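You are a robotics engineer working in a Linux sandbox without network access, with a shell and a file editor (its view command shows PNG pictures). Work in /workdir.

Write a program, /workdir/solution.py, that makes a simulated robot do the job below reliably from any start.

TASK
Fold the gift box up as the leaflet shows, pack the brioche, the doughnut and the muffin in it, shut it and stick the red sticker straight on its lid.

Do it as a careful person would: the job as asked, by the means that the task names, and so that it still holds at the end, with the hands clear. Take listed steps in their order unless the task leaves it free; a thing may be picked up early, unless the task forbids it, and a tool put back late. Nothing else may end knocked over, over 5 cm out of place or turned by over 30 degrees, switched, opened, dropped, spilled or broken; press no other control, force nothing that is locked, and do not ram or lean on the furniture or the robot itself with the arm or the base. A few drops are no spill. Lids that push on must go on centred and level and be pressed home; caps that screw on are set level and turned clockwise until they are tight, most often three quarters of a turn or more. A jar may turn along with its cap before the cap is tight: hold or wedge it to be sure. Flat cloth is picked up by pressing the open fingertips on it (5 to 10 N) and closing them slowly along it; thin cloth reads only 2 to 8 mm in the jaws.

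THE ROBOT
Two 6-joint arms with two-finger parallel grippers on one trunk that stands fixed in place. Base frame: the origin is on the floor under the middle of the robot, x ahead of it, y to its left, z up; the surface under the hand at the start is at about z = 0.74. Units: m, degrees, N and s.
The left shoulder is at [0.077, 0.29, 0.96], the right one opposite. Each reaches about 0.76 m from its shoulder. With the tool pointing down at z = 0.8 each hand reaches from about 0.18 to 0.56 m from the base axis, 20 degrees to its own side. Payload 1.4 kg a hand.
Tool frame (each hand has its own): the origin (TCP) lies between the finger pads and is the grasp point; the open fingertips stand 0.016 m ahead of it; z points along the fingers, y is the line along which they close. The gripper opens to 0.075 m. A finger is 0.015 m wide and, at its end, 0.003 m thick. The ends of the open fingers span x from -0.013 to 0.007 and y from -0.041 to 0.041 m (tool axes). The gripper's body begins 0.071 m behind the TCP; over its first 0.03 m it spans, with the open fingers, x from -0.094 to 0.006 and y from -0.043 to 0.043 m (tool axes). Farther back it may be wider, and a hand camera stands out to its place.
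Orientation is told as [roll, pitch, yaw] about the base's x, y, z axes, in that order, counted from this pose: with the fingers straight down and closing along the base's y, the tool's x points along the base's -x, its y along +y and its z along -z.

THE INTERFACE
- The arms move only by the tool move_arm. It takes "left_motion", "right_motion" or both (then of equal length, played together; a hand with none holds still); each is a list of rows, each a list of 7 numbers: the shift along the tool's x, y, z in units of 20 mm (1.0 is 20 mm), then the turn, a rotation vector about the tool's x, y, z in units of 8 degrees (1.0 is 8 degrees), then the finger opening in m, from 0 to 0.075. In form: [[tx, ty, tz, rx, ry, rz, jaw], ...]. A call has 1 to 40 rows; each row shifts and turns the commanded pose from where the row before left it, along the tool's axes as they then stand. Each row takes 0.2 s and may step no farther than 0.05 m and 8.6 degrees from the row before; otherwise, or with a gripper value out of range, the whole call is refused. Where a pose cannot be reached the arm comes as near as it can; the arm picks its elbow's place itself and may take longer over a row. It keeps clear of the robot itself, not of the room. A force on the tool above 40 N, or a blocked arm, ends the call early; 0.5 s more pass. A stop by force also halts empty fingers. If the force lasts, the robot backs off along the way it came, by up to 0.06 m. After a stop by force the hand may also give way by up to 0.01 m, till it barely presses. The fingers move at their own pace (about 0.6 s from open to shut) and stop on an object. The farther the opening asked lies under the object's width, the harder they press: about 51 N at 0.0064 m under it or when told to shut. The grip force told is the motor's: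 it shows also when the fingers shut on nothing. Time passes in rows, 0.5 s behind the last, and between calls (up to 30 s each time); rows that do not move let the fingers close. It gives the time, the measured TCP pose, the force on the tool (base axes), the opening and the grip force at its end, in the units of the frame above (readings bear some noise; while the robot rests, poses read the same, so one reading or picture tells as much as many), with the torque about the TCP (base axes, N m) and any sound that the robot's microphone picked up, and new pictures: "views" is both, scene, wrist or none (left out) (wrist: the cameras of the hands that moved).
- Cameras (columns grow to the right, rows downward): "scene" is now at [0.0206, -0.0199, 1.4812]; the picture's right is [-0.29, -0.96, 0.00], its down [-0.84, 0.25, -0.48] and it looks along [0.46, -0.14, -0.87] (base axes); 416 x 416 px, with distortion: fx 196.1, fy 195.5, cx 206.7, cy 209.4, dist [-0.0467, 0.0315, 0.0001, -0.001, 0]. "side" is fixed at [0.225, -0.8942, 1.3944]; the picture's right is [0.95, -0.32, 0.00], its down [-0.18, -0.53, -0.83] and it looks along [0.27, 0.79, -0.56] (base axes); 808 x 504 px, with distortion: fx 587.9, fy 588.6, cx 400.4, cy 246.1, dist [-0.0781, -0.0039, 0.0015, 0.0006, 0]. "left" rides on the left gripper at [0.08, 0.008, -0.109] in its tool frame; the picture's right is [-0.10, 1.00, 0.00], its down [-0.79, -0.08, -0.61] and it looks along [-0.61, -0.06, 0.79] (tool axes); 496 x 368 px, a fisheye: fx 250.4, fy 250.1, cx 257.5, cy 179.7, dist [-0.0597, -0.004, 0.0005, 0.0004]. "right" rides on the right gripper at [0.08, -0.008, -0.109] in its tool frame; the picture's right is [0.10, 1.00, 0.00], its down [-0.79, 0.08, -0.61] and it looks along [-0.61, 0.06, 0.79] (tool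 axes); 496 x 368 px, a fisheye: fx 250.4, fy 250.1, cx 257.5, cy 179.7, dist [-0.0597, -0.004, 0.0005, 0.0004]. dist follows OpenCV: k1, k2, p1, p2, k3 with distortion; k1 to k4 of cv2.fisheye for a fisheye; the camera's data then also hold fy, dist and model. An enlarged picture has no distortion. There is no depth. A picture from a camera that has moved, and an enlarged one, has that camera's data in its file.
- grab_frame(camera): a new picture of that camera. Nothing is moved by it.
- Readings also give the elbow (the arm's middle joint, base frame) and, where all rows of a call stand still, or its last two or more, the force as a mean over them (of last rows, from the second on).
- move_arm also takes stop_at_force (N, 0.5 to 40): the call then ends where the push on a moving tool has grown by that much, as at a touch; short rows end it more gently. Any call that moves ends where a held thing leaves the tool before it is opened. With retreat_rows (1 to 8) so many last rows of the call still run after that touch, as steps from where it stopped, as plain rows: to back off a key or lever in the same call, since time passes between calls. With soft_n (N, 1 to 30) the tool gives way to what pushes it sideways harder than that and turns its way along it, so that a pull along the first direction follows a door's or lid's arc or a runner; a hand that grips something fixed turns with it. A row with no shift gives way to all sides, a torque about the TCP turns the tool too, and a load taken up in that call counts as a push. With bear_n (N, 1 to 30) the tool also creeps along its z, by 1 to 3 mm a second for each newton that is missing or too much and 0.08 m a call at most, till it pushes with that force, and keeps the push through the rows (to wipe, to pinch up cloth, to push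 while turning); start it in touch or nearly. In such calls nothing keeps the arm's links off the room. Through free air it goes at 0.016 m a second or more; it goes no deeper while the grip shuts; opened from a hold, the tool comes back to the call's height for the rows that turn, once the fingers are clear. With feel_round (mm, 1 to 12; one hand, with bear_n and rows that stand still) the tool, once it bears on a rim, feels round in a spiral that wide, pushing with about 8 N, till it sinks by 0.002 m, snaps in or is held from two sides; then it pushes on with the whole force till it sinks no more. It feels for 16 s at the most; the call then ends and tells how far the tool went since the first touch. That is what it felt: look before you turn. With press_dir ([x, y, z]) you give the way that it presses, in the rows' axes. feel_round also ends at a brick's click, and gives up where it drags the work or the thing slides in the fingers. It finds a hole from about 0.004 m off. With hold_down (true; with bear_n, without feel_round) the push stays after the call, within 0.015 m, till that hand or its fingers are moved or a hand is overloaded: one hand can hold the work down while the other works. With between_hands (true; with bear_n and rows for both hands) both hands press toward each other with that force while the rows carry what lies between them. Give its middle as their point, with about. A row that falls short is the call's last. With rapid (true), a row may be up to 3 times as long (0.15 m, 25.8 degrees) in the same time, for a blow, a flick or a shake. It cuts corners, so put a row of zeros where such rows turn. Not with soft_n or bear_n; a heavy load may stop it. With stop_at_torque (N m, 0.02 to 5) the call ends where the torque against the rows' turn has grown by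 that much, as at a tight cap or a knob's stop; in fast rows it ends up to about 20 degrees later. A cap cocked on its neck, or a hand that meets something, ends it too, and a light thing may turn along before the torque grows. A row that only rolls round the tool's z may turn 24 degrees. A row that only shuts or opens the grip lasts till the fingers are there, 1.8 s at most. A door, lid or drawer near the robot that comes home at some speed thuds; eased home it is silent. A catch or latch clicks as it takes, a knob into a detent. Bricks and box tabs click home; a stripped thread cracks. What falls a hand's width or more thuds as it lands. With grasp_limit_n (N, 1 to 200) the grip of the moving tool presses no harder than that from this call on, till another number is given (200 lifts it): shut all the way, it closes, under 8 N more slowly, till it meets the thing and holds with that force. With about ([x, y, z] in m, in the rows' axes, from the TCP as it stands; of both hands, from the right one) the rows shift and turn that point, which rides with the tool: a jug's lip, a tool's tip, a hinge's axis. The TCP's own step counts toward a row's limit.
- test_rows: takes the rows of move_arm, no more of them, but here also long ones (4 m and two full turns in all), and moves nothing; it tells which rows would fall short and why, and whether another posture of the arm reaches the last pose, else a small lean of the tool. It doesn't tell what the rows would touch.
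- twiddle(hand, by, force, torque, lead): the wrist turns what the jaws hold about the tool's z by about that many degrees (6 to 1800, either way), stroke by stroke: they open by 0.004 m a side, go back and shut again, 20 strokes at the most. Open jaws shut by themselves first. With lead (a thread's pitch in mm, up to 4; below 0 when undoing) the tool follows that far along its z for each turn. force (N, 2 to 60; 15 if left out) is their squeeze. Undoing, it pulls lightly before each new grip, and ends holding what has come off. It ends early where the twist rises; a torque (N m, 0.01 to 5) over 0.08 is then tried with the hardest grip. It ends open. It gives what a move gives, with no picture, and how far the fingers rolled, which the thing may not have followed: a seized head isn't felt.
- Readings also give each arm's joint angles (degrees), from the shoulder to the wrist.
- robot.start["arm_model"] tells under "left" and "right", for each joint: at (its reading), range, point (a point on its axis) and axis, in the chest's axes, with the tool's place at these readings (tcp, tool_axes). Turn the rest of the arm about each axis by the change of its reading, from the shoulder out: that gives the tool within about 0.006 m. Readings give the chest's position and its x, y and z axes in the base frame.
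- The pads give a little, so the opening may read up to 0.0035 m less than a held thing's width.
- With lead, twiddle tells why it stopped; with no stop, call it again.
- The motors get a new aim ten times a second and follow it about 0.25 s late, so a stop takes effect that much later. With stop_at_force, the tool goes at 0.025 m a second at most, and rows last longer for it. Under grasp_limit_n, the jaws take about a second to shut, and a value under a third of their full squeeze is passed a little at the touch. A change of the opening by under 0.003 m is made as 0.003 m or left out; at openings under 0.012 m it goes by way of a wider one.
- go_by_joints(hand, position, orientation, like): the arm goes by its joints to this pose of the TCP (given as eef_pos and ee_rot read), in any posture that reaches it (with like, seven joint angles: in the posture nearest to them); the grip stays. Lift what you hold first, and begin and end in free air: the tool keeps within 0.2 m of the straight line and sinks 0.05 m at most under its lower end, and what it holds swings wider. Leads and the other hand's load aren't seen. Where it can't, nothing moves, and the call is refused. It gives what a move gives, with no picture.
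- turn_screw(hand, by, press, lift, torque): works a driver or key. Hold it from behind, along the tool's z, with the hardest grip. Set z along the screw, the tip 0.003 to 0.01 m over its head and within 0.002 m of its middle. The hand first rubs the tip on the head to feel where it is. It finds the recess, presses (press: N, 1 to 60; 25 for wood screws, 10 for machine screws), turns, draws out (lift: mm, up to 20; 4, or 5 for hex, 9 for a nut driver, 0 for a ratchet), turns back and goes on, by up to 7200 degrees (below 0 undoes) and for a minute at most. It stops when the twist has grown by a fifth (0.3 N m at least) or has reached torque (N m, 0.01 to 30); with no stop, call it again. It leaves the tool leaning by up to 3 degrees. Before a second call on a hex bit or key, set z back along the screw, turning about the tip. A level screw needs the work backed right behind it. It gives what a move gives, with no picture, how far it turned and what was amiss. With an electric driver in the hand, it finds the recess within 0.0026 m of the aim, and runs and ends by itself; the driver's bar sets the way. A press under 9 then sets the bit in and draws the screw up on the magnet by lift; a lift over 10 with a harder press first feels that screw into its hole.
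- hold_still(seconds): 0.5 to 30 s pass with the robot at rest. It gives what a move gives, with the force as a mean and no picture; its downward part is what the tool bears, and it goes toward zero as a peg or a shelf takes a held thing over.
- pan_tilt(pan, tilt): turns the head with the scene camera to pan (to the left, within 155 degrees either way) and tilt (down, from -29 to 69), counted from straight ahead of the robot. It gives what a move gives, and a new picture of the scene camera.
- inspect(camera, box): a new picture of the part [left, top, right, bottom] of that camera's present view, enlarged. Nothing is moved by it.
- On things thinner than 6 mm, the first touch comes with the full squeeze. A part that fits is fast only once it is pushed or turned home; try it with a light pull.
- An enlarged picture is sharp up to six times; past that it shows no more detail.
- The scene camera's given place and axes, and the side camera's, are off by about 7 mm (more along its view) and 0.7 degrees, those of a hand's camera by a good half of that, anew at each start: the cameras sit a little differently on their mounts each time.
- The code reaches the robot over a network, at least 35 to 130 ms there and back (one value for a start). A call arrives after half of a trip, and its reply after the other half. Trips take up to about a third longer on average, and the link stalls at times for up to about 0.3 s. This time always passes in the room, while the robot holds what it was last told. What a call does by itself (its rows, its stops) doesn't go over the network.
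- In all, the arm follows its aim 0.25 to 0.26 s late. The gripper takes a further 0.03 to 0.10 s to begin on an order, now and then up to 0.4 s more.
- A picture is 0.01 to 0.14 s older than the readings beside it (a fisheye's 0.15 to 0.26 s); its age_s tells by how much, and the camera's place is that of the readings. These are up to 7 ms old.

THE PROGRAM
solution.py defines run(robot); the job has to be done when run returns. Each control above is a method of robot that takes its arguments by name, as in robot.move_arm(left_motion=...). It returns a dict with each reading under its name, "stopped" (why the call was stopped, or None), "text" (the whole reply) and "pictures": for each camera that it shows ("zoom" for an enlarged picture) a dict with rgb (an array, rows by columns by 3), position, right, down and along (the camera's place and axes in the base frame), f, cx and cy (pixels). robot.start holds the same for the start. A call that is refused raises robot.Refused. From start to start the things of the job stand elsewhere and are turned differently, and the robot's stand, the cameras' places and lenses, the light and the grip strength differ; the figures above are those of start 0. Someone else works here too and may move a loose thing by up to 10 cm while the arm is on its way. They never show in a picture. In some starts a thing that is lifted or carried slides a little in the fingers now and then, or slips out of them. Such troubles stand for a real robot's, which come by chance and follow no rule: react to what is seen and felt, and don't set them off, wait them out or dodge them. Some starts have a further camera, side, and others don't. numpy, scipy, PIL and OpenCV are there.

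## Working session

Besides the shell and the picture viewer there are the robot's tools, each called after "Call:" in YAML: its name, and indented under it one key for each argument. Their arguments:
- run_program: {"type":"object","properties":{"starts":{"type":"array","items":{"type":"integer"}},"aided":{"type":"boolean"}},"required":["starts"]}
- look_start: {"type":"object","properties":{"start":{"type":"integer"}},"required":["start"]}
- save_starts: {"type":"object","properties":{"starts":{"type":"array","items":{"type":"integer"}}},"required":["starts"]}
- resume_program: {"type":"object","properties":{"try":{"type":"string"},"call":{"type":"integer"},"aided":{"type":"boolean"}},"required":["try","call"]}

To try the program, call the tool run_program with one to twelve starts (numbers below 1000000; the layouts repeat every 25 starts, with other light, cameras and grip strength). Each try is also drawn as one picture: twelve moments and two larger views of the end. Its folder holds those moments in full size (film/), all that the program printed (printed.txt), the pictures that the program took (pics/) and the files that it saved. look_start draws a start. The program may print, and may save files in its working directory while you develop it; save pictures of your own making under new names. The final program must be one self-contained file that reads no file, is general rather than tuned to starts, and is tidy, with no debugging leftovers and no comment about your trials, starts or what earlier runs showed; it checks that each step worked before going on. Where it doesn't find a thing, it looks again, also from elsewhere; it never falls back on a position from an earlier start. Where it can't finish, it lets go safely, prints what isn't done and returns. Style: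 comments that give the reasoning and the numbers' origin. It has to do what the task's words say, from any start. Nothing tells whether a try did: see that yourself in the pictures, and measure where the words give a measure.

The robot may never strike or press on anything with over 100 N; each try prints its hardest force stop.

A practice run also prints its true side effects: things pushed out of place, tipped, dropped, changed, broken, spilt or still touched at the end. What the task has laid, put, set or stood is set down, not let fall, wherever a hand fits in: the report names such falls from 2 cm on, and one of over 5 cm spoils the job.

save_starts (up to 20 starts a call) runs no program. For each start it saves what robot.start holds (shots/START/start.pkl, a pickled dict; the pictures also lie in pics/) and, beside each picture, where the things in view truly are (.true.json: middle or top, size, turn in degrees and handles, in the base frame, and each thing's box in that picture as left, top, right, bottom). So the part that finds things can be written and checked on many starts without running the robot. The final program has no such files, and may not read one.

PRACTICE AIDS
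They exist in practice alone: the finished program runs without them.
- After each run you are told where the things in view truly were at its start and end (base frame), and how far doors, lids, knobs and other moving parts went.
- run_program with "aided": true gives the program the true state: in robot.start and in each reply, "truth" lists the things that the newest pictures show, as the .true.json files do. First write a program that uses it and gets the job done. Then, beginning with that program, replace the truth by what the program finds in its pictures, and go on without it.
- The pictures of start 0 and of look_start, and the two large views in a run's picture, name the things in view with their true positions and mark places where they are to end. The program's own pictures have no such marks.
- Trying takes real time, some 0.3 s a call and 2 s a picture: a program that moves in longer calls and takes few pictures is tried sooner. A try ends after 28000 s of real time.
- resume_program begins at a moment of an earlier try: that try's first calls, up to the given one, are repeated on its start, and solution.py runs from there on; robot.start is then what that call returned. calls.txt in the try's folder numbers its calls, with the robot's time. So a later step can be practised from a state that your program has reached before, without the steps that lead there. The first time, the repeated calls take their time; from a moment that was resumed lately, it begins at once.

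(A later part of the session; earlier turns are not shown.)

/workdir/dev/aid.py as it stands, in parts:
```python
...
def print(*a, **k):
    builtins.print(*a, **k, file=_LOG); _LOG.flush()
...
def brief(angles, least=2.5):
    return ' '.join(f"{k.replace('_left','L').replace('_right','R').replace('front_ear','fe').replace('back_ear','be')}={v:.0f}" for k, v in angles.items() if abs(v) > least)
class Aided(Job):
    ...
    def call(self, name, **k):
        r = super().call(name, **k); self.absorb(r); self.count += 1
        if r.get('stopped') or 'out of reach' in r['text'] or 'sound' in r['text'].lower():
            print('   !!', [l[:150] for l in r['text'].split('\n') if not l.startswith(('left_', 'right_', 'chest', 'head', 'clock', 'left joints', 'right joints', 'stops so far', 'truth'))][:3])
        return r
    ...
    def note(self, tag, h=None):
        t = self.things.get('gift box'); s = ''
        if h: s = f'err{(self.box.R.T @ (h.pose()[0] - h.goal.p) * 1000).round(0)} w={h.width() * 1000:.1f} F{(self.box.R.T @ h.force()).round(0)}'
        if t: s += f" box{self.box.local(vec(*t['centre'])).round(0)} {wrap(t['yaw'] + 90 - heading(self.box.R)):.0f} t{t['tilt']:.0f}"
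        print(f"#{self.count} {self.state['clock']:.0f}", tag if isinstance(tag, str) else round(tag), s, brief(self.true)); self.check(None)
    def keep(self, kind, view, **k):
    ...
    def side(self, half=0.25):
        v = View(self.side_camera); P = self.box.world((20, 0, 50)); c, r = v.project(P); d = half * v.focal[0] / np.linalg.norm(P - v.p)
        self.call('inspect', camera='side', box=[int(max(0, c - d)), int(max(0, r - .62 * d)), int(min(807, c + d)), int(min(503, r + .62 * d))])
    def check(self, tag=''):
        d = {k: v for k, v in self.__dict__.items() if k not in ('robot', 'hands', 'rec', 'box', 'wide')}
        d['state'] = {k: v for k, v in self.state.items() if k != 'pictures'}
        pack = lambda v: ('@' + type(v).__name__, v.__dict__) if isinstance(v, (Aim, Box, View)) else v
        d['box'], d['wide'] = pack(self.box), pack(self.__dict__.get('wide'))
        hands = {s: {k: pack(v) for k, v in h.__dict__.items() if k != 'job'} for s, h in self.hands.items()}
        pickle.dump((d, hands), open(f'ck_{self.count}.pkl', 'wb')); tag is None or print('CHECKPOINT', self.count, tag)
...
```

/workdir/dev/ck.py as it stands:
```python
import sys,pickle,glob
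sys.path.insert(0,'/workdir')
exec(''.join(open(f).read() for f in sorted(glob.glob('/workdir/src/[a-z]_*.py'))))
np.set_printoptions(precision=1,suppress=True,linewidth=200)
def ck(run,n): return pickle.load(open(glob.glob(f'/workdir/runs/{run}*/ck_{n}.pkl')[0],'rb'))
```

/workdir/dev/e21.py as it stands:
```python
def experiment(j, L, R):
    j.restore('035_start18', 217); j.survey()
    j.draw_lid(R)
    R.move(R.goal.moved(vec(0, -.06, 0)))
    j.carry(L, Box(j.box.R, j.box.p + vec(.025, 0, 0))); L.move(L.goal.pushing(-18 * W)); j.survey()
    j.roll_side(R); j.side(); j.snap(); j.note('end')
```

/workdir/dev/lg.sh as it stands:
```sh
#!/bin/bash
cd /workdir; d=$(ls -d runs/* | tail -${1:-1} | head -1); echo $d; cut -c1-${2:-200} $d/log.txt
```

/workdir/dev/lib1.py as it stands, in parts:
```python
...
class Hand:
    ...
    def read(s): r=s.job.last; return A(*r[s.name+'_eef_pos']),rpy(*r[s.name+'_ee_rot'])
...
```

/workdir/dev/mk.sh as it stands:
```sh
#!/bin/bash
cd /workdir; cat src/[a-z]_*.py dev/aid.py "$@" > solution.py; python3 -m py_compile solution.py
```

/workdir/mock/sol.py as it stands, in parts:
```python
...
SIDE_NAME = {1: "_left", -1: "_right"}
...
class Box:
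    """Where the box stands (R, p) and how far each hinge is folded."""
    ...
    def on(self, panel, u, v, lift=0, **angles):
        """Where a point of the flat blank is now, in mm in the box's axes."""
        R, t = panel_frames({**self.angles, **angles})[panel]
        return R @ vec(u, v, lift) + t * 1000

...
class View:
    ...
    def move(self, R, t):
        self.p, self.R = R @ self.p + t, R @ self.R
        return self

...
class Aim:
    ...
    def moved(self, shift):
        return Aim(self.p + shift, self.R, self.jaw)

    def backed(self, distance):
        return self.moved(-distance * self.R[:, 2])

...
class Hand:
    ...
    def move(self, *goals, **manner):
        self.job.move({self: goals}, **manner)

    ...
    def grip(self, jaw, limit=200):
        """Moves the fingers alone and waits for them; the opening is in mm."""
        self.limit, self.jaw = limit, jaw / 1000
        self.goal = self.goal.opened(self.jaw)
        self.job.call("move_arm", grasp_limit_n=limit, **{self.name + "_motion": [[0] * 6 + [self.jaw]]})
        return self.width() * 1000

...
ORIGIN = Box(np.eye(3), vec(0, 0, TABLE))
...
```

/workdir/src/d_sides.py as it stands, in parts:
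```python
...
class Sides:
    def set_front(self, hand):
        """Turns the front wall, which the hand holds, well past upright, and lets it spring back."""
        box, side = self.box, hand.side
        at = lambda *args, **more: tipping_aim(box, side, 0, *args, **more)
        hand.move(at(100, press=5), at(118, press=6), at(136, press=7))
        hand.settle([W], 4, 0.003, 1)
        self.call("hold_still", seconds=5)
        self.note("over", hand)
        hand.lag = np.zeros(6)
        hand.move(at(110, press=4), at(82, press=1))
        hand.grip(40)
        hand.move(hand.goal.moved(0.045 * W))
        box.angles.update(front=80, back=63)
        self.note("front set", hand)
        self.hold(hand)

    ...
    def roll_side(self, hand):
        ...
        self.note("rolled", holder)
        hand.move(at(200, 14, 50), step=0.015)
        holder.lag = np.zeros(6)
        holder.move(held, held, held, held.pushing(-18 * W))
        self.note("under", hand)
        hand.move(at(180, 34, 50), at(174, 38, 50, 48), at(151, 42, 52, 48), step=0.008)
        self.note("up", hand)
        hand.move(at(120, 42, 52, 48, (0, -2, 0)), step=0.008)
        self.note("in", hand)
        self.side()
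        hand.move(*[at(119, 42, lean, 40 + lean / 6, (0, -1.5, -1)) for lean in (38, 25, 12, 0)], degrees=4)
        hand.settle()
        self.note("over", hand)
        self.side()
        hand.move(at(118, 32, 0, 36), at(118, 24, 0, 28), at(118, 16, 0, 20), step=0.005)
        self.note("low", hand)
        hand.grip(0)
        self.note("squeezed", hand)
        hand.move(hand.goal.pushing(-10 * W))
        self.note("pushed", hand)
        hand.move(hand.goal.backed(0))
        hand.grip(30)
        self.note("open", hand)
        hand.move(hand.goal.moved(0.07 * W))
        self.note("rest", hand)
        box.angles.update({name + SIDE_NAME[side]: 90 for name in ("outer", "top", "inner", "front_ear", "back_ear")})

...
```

View /workdir/dev/blank_rect.png

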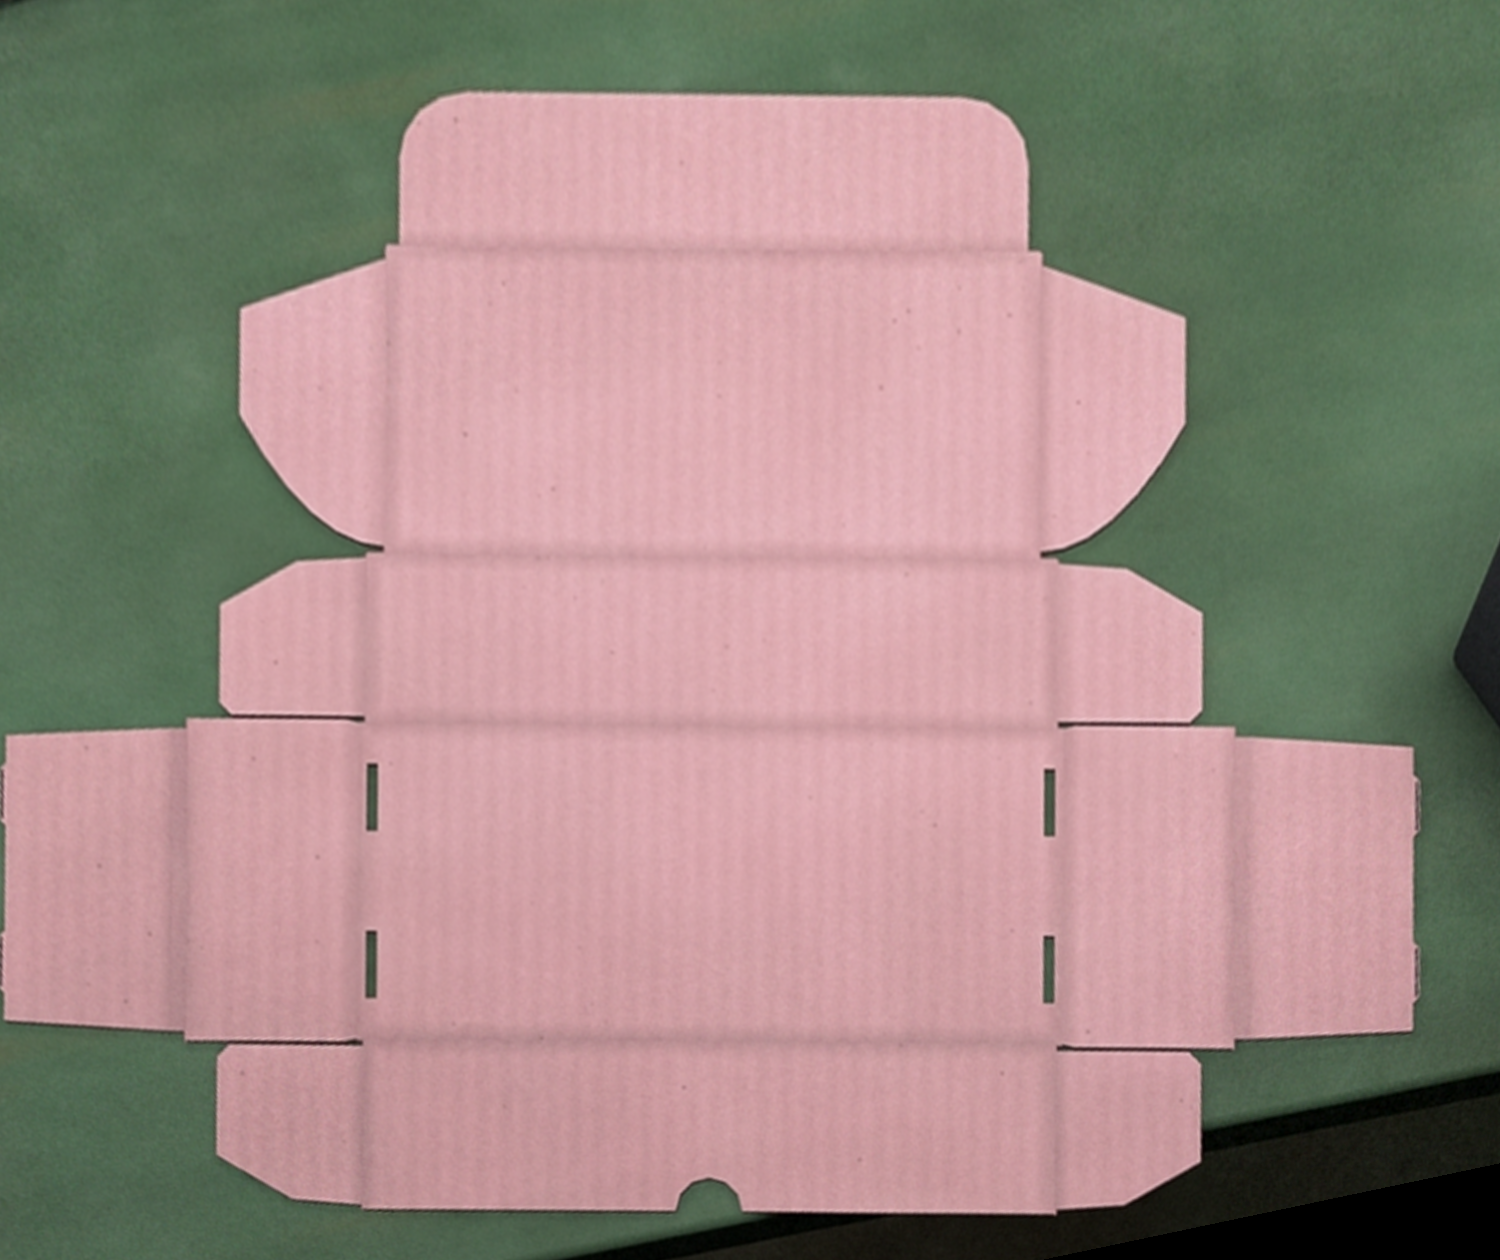

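```bash
cd /workdir && python3 - <<'E'
s=open('src/d_sides.py').read()
a=s.index('        hand.move(at(118, 32, 0, 36)'); b=s.index('        hand.grip(30)')
s=s[:a]+'''        hand.move(at(118, 36, 0, 32), at(118, 30, 0, 24), step=0.005)
        self.note("low", hand)
        hand.grip(0, 10)
        self.note("squeezed", hand)
        for z, f in ((26, 10), (22, 18), (18, 22), (14, 22)):
            hand.move(at(116.5, z, 0, 0, (0, 0, -f)).moved(-0.003 * side * box.R[:, 1]), step=0.01)
            self.note("pushed", hand)
        hand.move(hand.goal.backed(0))
'''+s[b:]
open('src/d_sides.py','w').write(s)
s=open('dev/aid.py').read()
s=s.replace("or 'sound' in r['text'].lower():","or any(w in r['text'].lower() for w in ('sound', 'click', 'heard', 'thud')):")
open('dev/aid.py','w').write(s)
E
dev/mk.sh dev/e21.py
```

```text
(no output)
```

Call:
resume_program:
  try: "035_start18"
  call: 217
  aided: true

```text
start 18: the program ran to its end; ended at 394 s after 36 calls; force stops 0; side effects: gift box front is still touched; picture: runs/038_start18/film.png
truly, at the start (base frame, m): gift box middle [0.347, -0.084, 0.741], turned -59.0 degrees; brioche middle [0.295, 0.195, 0.757]; gift box inside top [0.35, -0.082, 0.742], turned -59.0 degrees; doughnut middle [0.386, 0.196, 0.758]; muffin middle [0.475, 0.192, 0.758]; red sticker middle [0.473, -0.453, 0.815], turned -110.0 degrees; gift box left back ear middle [0.343, 0.073, 0.741], turned to 0.0 degrees (shut 90.0, open 0.0); gift box left inner wall middle [0.241, 0.09, 0.741], turned to 0.0 degrees (shut 90.0, open 0.0); gift box left wall top middle [0.256, 0.065, 0.741], turned to 0.0 degrees (shut 90.0, open 0.0); cocoa bun packet middle [0.355, -0.74, 0.819], turned -90.0 degrees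; gift box left outer wall middle [0.272, 0.039, 0.741], turned to 0.0 degrees (shut 90.0, open 0.0); gift box left lid wing middle [0.417, 0.108, 0.741], turned to 0.0 degrees (shut 90.0, open 0.0); label feeder middle [0.518, -0.469, 0.777], turned -110.0 degrees; sugared bun packet middle [0.445, -0.74, 0.819], turned -85.0 degrees; gift box left front ear middle [0.209, -0.009, 0.741], turned to -0.0 degrees (shut 90.0, open 0.0); gift box back wall middle [0.415, -0.043, 0.741], turned to -0.0 degrees (shut 90.0, open 0.0)
truly, at the end (base frame, m): gift box middle [0.374, -0.073, 0.741], turned -91.0 degrees; brioche middle [0.295, 0.195, 0.757]; gift box inside top [0.378, -0.073, 0.742], turned -91.0 degrees; doughnut middle [0.386, 0.196, 0.758]; muffin middle [0.475, 0.192, 0.758]; red sticker middle [0.473, -0.453, 0.815], turned -110.0 degrees; gift box right inner wall middle [0.372, -0.199, 0.801], turned to 59.1 degrees (shut 90.0, open 0.0); gift box front wall middle [0.322, -0.072, 0.769], turned to 88.4 degrees (shut 90.0, open 0.0); gift box right front ear middle [0.342, -0.187, 0.768], turned to 87.1 degrees (shut 90.0, open 0.0); gift box left front ear middle [0.323, 0.064, 0.767], turned to -0.8 degrees (shut 90.0, open 0.0); gift box right outer wall middle [0.372, -0.207, 0.763], turned to 51.0 degrees (shut 90.0, open 0.0); gift box right back ear middle [0.406, -0.19, 0.77], turned to 82.6 degrees (shut 90.0, open 0.0); gift box right lid wing middle [0.437, -0.202, 0.849], turned to 1.3 degrees (shut 90.0, open 0.0); gift box left outer wall middle [0.377, 0.071, 0.741], turned to 0.8 degrees (shut 90.0, open 0.0); gift box back wall middle [0.43, -0.074, 0.769], turned to 82.6 degrees (shut 90.0, open 0.0); gift box left wall top middle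 [0.377, 0.101, 0.742], turned to 1.3 degrees (shut 90.0, open 0.0)
truly, parts that move: gift box left back ear turns from 90 (shut) to 0 (open) degrees: 0 at the start, 0 to 0.1 on the way, 0.1 at the end; gift box left inner wall turns from 90 (shut) to 0 (open) degrees: 0 at the start, -0.2 to 0 on the way, -0.2 at the end; gift box left wall top turns from 90 (shut) to 0 (open) degrees: 0 at the start, -0.1 to 2.5 on the way, 1.3 at the end; gift box left outer wall turns from 90 (shut) to 0 (open) degrees: 0 at the start, 0 to 2.1 on the way, 0.8 at the end; gift box left lid wing turns from 90 (shut) to 0 (open) degrees: 0 at the start, 0 to 1.3 on the way, 1.3 at the end; gift box left front ear turns from 90 (shut) to 0 (open) degrees: -0 at the start, -0.9 to -0 on the way, -0.8 at the end; gift box back wall turns from 90 (shut) to 0 (open) degrees: -0 at the start, -0 to 92 on the way, 82.6 at the end; gift box front wall turns from 90 (shut) to 0 (open) degrees: 87.1 at the start, 87.1 to 90.7 on the way, 88.4 at the end
```

```bash
cd /workdir && dev/lg.sh | tail -n +8
```

```text
#236 377 in err[-0.  4.  3.] w=47.8 F[ 1. -1. -0.] box[ 3. 13.  1.] 1 t0 front=89 back=81 feR=90 beR=90 innerR=13 outerR=90 topR=26
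#241 384 over err[ 2.  6. -0.] w=38.8 F[0. 1. 0.] box[ 3. 13.  1.] 1 t0 front=89 back=83 feR=89 beR=89 innerR=49 outerR=88 topR=80
#243 385 low err[2. 1. 2.] w=23.6 F[0. 2. 0.] box[ 3. 13.  1.] 1 t0 front=89 back=83 feR=89 beR=89 innerR=82 outerR=89 topR=86
#244 387 squeezed err[1. 4. 3.] w=9.2 F[-1.  0.  4.] box[ 3. 12.  1.] 1 t0 front=88 back=83 feR=90 beR=90 innerR=96 outerR=90 topR=77
#245 388 pushed err[ 1. 10.  6.] w=8.4 F[-2.  2. 10.] box[ 3. 12.  1.] 1 t0 front=88 back=83 feR=89 beR=89 innerR=99 outerR=89 topR=76
#246 389 pushed err[ 1. 10. 10.] w=8.2 F[-3.  2. 10.] box[ 3. 12.  1.] 1 t0 front=88 back=83 feR=89 beR=89 innerR=99 outerR=89 topR=76
#247 390 pushed err[ 2. 10. 12.] w=8.0 F[-4.  1.  9.] box[ 3. 12.  1.] 1 t0 front=88 back=83 feR=89 beR=89 innerR=101 outerR=90 topR=75
#248 391 pushed err[ 4. 10.  9.] w=6.2 F[-1.  4.  6.] box[ 3. 12.  1.] 1 t0 front=88 back=83 feR=90 beR=89 innerR=105 outerR=90 topR=76
#250 393 open err[2. 2. 5.] w=30.4 F[-0.  0.  0.] box[ 3. 12.  1.] 1 t0 front=88 back=83 feR=89 beR=89 innerR=99 outerR=89 topR=76
#251 394 rest err[-8. -5. -2.] w=30.4 F[-0. -1. -0.] box[ 2. 11.  1.] 1 t0 front=88 back=83 feR=87 beR=83 innerR=59 outerR=51 topR=45
#253 394 end  box[ 2. 11.  1.] 1 t0 front=88 back=83 feR=87 beR=83 innerR=59 outerR=51 topR=45
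```

```bash
cd /workdir && python3 - <<'E'
exec(open('/workdir/dev/ck.py').read())
for run,ns in (('035',(231,234,235,236,238)),('037',(241,243,244,245,247)),('038',(241,243,244,245,246,247,248,250))):
  for n in ns:
    d,h=ck(run,n); t=d['true']; b=Box(np.eye(3),np.zeros(3),t); s=d['state']
    tip=b.on('inner_right',0,-234)
    print(run,n,[t[k] for k in('outer_right','top_right','inner_right','back','front','back_ear_right','front_ear_right')],'tab v %.2f z %.2f'%(tip[1],tip[2]),s['right_gripper_width'],s['right_grasp_force'], 'earz %.2f'%b.on('back_ear_right',105,-137)[2])
E
```

```text
035 231 [88.1, 55.5, 73.2, 75.7, 89.3, 88.9, 89.3] tab v -67.74 z 25.05 0.039 0.9 earz 57.91
035 234 [89.7, 49.7, 118.2, 76.9, 89.0, 89.4, 89.5] tab v -100.13 z 3.59 0.0124 7.0 earz 57.70
035 235 [90.3, 55.4, 123.0, 78.8, 89.0, 90.2, 89.7] tab v -110.30 z 1.86 0.0062 22.5 earz 57.31
035 236 [90.2, 56.5, 122.2, 79.1, 89.0, 90.1, 89.7] tab v -110.55 z 1.79 0.0062 21.7 earz 57.24
035 238 [89.7, 49.6, 114.5, 79.5, 88.7, 89.4, 89.5] tab v -96.44 z 4.54 0.03 0.1 earz 57.14
037 241 [87.7, 79.5, 48.2, 82.6, 88.7, 89.0, 89.3] tab v -66.51 z 24.46 0.039 0.5 earz 56.33
037 243 [89.1, 85.2, 84.3, 82.9, 88.7, 89.4, 89.4] tab v -100.62 z 0.84 0.0198 0.6 earz 56.25
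037 244 [89.8, 72.1, 108.2, 83.0, 87.9, 89.4, 89.5] tab v -111.62 z 0.68 0.0056 55.0 earz 56.22
037 245 [89.8, 72.2, 108.1, 83.0, 88.0, 89.4, 89.5] tab v -111.62 z 0.67 0.0056 54.9 earz 56.22
037 247 [89.1, 71.1, 97.4, 83.0, 88.2, 89.3, 89.4] tab v -99.88 z 2.14 0.0296 0.5 earz 56.22
038 241 [87.7, 79.6, 49.1, 82.7, 88.7, 89.0, 89.3] tab v -67.10 z 23.64 0.0388 1.0 earz 56.31
038 243 [89.1, 85.6, 81.5, 82.8, 88.6, 89.3, 89.4] tab v -98.26 z 1.33 0.0236 0.5 earz 56.28
038 244 [90.2, 76.6, 96.5, 82.8, 88.5, 90.5, 89.7] tab v -104.31 z 0.69 0.0092 13.5 earz 56.28
038 245 [89.4, 75.9, 99.1, 82.8, 88.5, 89.4, 89.4] tab v -106.22 z 0.69 0.0084 8.7 earz 56.28
038 246 [89.4, 75.8, 99.4, 82.8, 88.5, 89.4, 89.4] tab v -106.42 z 0.68 0.0082 8.3 earz 56.28
038 247 [89.5, 75.0, 101.2, 82.8, 88.4, 89.4, 89.4] tab v -107.44 z 0.64 0.008 7.7 earz 56.28
038 248 [89.7, 75.6, 104.7, 82.8, 88.5, 89.4, 89.5] tab v -111.54 z 0.42 0.0062 12.2 earz 56.28
038 250 [89.4, 75.7, 98.8, 82.8, 88.5, 89.4, 89.4] tab v -105.72 z 0.76 0.0304 0.1 earz 56.28
```

```bash
cd /workdir && python3 - <<'E'
s=open('src/d_sides.py').read()
a=s.index('        hand.move(at(118, 36, 0, 32)'); b=s.index('        hand.grip(30)')
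s=s[:a]+'''        hand.move(at(118, 38, 0, 32), at(118, 32, 0, 24), step=0.005)
        self.note("low", hand)
        hand.grip(0, 30)
        self.note("squeezed", hand)
        hand.limit = 15
        for z, f in ((30, 8), (26, 14), (22, 16), (18, 18), (14, 18)):
            hand.move(at(113.5, z, 0, 0, (0, 0, -f)), step=0.01)
            self.note("pushed", hand)
        hand.move(hand.goal.backed(0))
'''+s[b:]
s=s.replace('''        self.note("in", hand)
        self.side()
''','''        self.note("in", hand)
''').replace('''        self.note("over", hand)
        self.side()
''','''        self.note("over", hand)
''')
open('src/d_sides.py','w').write(s)
s=open('dev/aid.py').read()
s=s.replace("brief(self.true)); self.check(None)","brief(self.true), ' '.join('tab%s' % Box(ORIGIN.R, ORIGIN.p, self.true).on('inner' + n, 0, 233.2 * k)[1:] for k, n in SIDE_NAME.items() if self.true.get('inner' + n, 0) > 70)); self.check(None)")
open('dev/aid.py','w').write(s)
E
dev/mk.sh dev/e21.py
```

```text
(no output)
```

Call:
resume_program:
  try: "035_start18"
  call: 217
  aided: true

```text
start 18: the program ran to its end; ended at 393 s after 30 calls; force stops 0; side effects: gift box front is still touched; gift box right side is still touched; gift box right inner is still touched; picture: runs/039_start18/film.png
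truly, at the start (base frame, m): gift box middle [0.347, -0.084, 0.741], turned -59.0 degrees; brioche middle [0.295, 0.195, 0.757]; gift box inside top [0.35, -0.082, 0.742], turned -59.0 degrees; doughnut middle [0.386, 0.196, 0.758]; muffin middle [0.475, 0.192, 0.758]; red sticker middle [0.473, -0.453, 0.815], turned -110.0 degrees; gift box left back ear middle [0.343, 0.073, 0.741], turned to 0.0 degrees (shut 90.0, open 0.0); gift box left inner wall middle [0.241, 0.09, 0.741], turned to 0.0 degrees (shut 90.0, open 0.0); gift box left wall top middle [0.256, 0.065, 0.741], turned to 0.0 degrees (shut 90.0, open 0.0); cocoa bun packet middle [0.355, -0.74, 0.819], turned -90.0 degrees; gift box left outer wall middle [0.272, 0.039, 0.741], turned to 0.0 degrees (shut 90.0, open 0.0); gift box left lid wing middle [0.417, 0.108, 0.741], turned to 0.0 degrees (shut 90.0, open 0.0); label feeder middle [0.518, -0.469, 0.777], turned -110.0 degrees; sugared bun packet middle [0.445, -0.74, 0.819], turned -85.0 degrees; gift box left front ear middle [0.209, -0.009, 0.741], turned to -0.0 degrees (shut 90.0, open 0.0); gift box back wall middle [0.415, -0.043, 0.741], turned to -0.0 degrees (shut 90.0, open 0.0)
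truly, at the end (base frame, m): gift box middle [0.375, -0.073, 0.741], turned -91.0 degrees; brioche middle [0.295, 0.195, 0.757]; gift box inside top [0.379, -0.073, 0.742], turned -91.0 degrees; doughnut middle [0.386, 0.196, 0.758]; muffin middle [0.475, 0.192, 0.758]; red sticker middle [0.473, -0.453, 0.815], turned -110.0 degrees; gift box right front ear middle [0.343, -0.186, 0.768], turned to 89.4 degrees (shut 90.0, open 0.0); gift box right inner wall middle [0.373, -0.185, 0.77], turned to 92.3 degrees (shut 90.0, open 0.0); gift box right outer wall middle [0.373, -0.189, 0.769], turned to 89.5 degrees (shut 90.0, open 0.0); gift box right wall top middle [0.373, -0.187, 0.797], turned to 88.1 degrees (shut 90.0, open 0.0); gift box right back ear middle [0.405, -0.187, 0.769], turned to 89.4 degrees (shut 90.0, open 0.0); gift box front wall middle [0.322, -0.072, 0.769], turned to 88.1 degrees (shut 90.0, open 0.0); gift box left front ear middle [0.324, 0.064, 0.767], turned to -0.8 degrees (shut 90.0, open 0.0); gift box left outer wall middle [0.378, 0.071, 0.741], turned to 0.7 degrees (shut 90.0, open 0.0); gift box right lid wing middle [0.433, -0.202, 0.849], turned to 1.3 degrees (shut 90.0, open 0.0); gift box back wall middle [0.43, -0.074, 0.769], turned to 85.2 degrees (shut 90.0, open 0.0)
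truly, parts that move: gift box left back ear turns from 90 (shut) to 0 (open) degrees: 0 at the start, 0 to 0.1 on the way, 0.1 at the end; gift box left inner wall turns from 90 (shut) to 0 (open) degrees: 0 at the start, -0.2 to 0 on the way, -0.2 at the end; gift box left wall top turns from 90 (shut) to 0 (open) degrees: 0 at the start, -0.1 to 2.2 on the way, 1.3 at the end; gift box left outer wall turns from 90 (shut) to 0 (open) degrees: 0 at the start, 0 to 2.1 on the way, 0.7 at the end; gift box left lid wing turns from 90 (shut) to 0 (open) degrees: 0 at the start, 0 to 1.3 on the way, 1.3 at the end; gift box left front ear turns from 90 (shut) to 0 (open) degrees: -0 at the start, -0.8 to -0 on the way, -0.8 at the end; gift box back wall turns from 90 (shut) to 0 (open) degrees: -0 at the start, -0 to 92.1 on the way, 85.2 at the end; gift box front wall turns from 90 (shut) to 0 (open) degrees: 87.1 at the start, 86.8 to 90.5 on the way, 88.1 at the end
```

```bash
cd /workdir && dev/lg.sh | tail -n +9
```

```text
#240 384 over err[2. 6. 1.] w=39.0 F[1. 1. 0.] box[ 1. 15.  1.] 1 t0 front=89 back=83 feR=89 beR=89 innerR=52 outerR=88 topR=77 
#241 386 low err[2. 2. 3.] w=23.6 F[0. 1. 0.] box[ 1. 15.  1.] 1 t0 front=89 back=83 feR=89 beR=89 innerR=82 outerR=89 topR=84 tab[-98.1   2.3]
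#242 387 squeezed err[2. 3. 2.] w=6.0 F[-0.  2.  2.] box[ 2. 13.  1.] 1 t0 front=88 back=83 feR=90 beR=90 innerR=108 outerR=90 topR=72 tab[-111.5    1.5]
#243 389 pushed err[ 1. 10.  3.] w=6.2 F[-1.  5. 12.] box[ 2. 13.  1.] 1 t0 front=88 back=83 feR=90 beR=90 innerR=108 outerR=90 topR=73 tab[-111.6    1.4]
#244 390 pushed err[-0. 10.  5.] w=6.4 F[-2.  4. 17.] box[ 2. 13.  1.] 1 t0 front=88 back=83 feR=89 beR=89 innerR=95 outerR=90 topR=86 tab[-111.6    0.4]
   !! ['heard: click, click']
#245 391 pushed err[-0.  9.  5.] w=6.8 F[-3.  4. 21.] box[ 2. 13.  1.] 1 t0 front=88 back=83 feR=89 beR=89 innerR=92 outerR=90 topR=88 tab[-111.6    0.2]
#246 392 pushed err[-1.  9.  4.] w=6.8 F[-3.  5. 20.] box[ 2. 13.  1.] 1 t0 front=88 back=85 feR=89 beR=89 innerR=92 outerR=90 topR=88 tab[-111.5    0.2]
   !! ["right hand out of reach, approached as far as the arm can: row 1 (row 1: the arm would meet the robot's body; short by 0.004 m and 0.0 degrees)"]
ote('end')
    ~~~~~~~~~~~^^^
  File "solution.py", line 1016, in roll_side
    hand.move(at(113.5, z, 0, 0, (0, 0, -f)), step=0.01)
    ~~~~~~~~~^^^^^^^^^^^^^^^^^^^^^^^^^^^^^^^^^^^^^^^^^^^
  File "solution.py", line 557, in move
    self.job.move({self: goals}, **manner)
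    ~~~~~~~~~~~~~^^^^^^^^^^^^^^^^^^^^^^^^^
  File "solution.py", line 1084, in move
    raise Trouble(f"an arm stopped: {why}")
<run_path>.Trouble: an arm stopped: out of reach

#247 393 X  box[ 2. 13.  1.] 1 t0 front=88 back=85 feR=89 beR=89 innerR=92 outerR=90 topR=88 tab[-111.5    0.2]
```

```bash
cd /workdir; ls; wc -l src/*.py dev/*.py
```

```text
__pycache__
dev
mock
pics
runs
shots
solution.py
src
start0
   228 src/a_geometry.py
   202 src/b_vision.py
   223 src/c_hand.py
    37 src/c_station.py
   198 src/d_fold.py
   154 src/d_sides.py
   113 src/e_job.py
    18 dev/a1.py
    20 dev/a2.py
    27 dev/a3.py
    12 dev/a4.py
    57 dev/a5.py
    10 dev/a6.py
    17 dev/a7.py
    29 dev/a8.py
     7 dev/a9.py
    82 dev/aid.py
   136 dev/boxmodel.py
     5 dev/ck.py
    25 dev/e1.py
    42 dev/e10.py
    42 dev/e11.py
    33 dev/e12.py
    30 dev/e13.py
    31 dev/e14.py
    35 dev/e15.py
    35 dev/e16.py
    20 dev/e17.py
     4 dev/e18.py
     6 dev/e19.py
    23 dev/e2.py
    23 dev/e20.py
     6 dev/e21.py
    30 dev/e3.py
    24 dev/e4.py
    24 dev/e5.py
    18 dev/e6.py
    28 dev/e7.py
    17 dev/e8.py
    29 dev/e9.py
    16 dev/ik.py
    19 dev/lay.py
    13 dev/ld.py
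    70 dev/lib0.py
   114 dev/lib1.py
    15 dev/montage.py
    20 dev/probe_fit.py
    20 dev/probe_fit2.py
    25 dev/u.py
  2412 total
```

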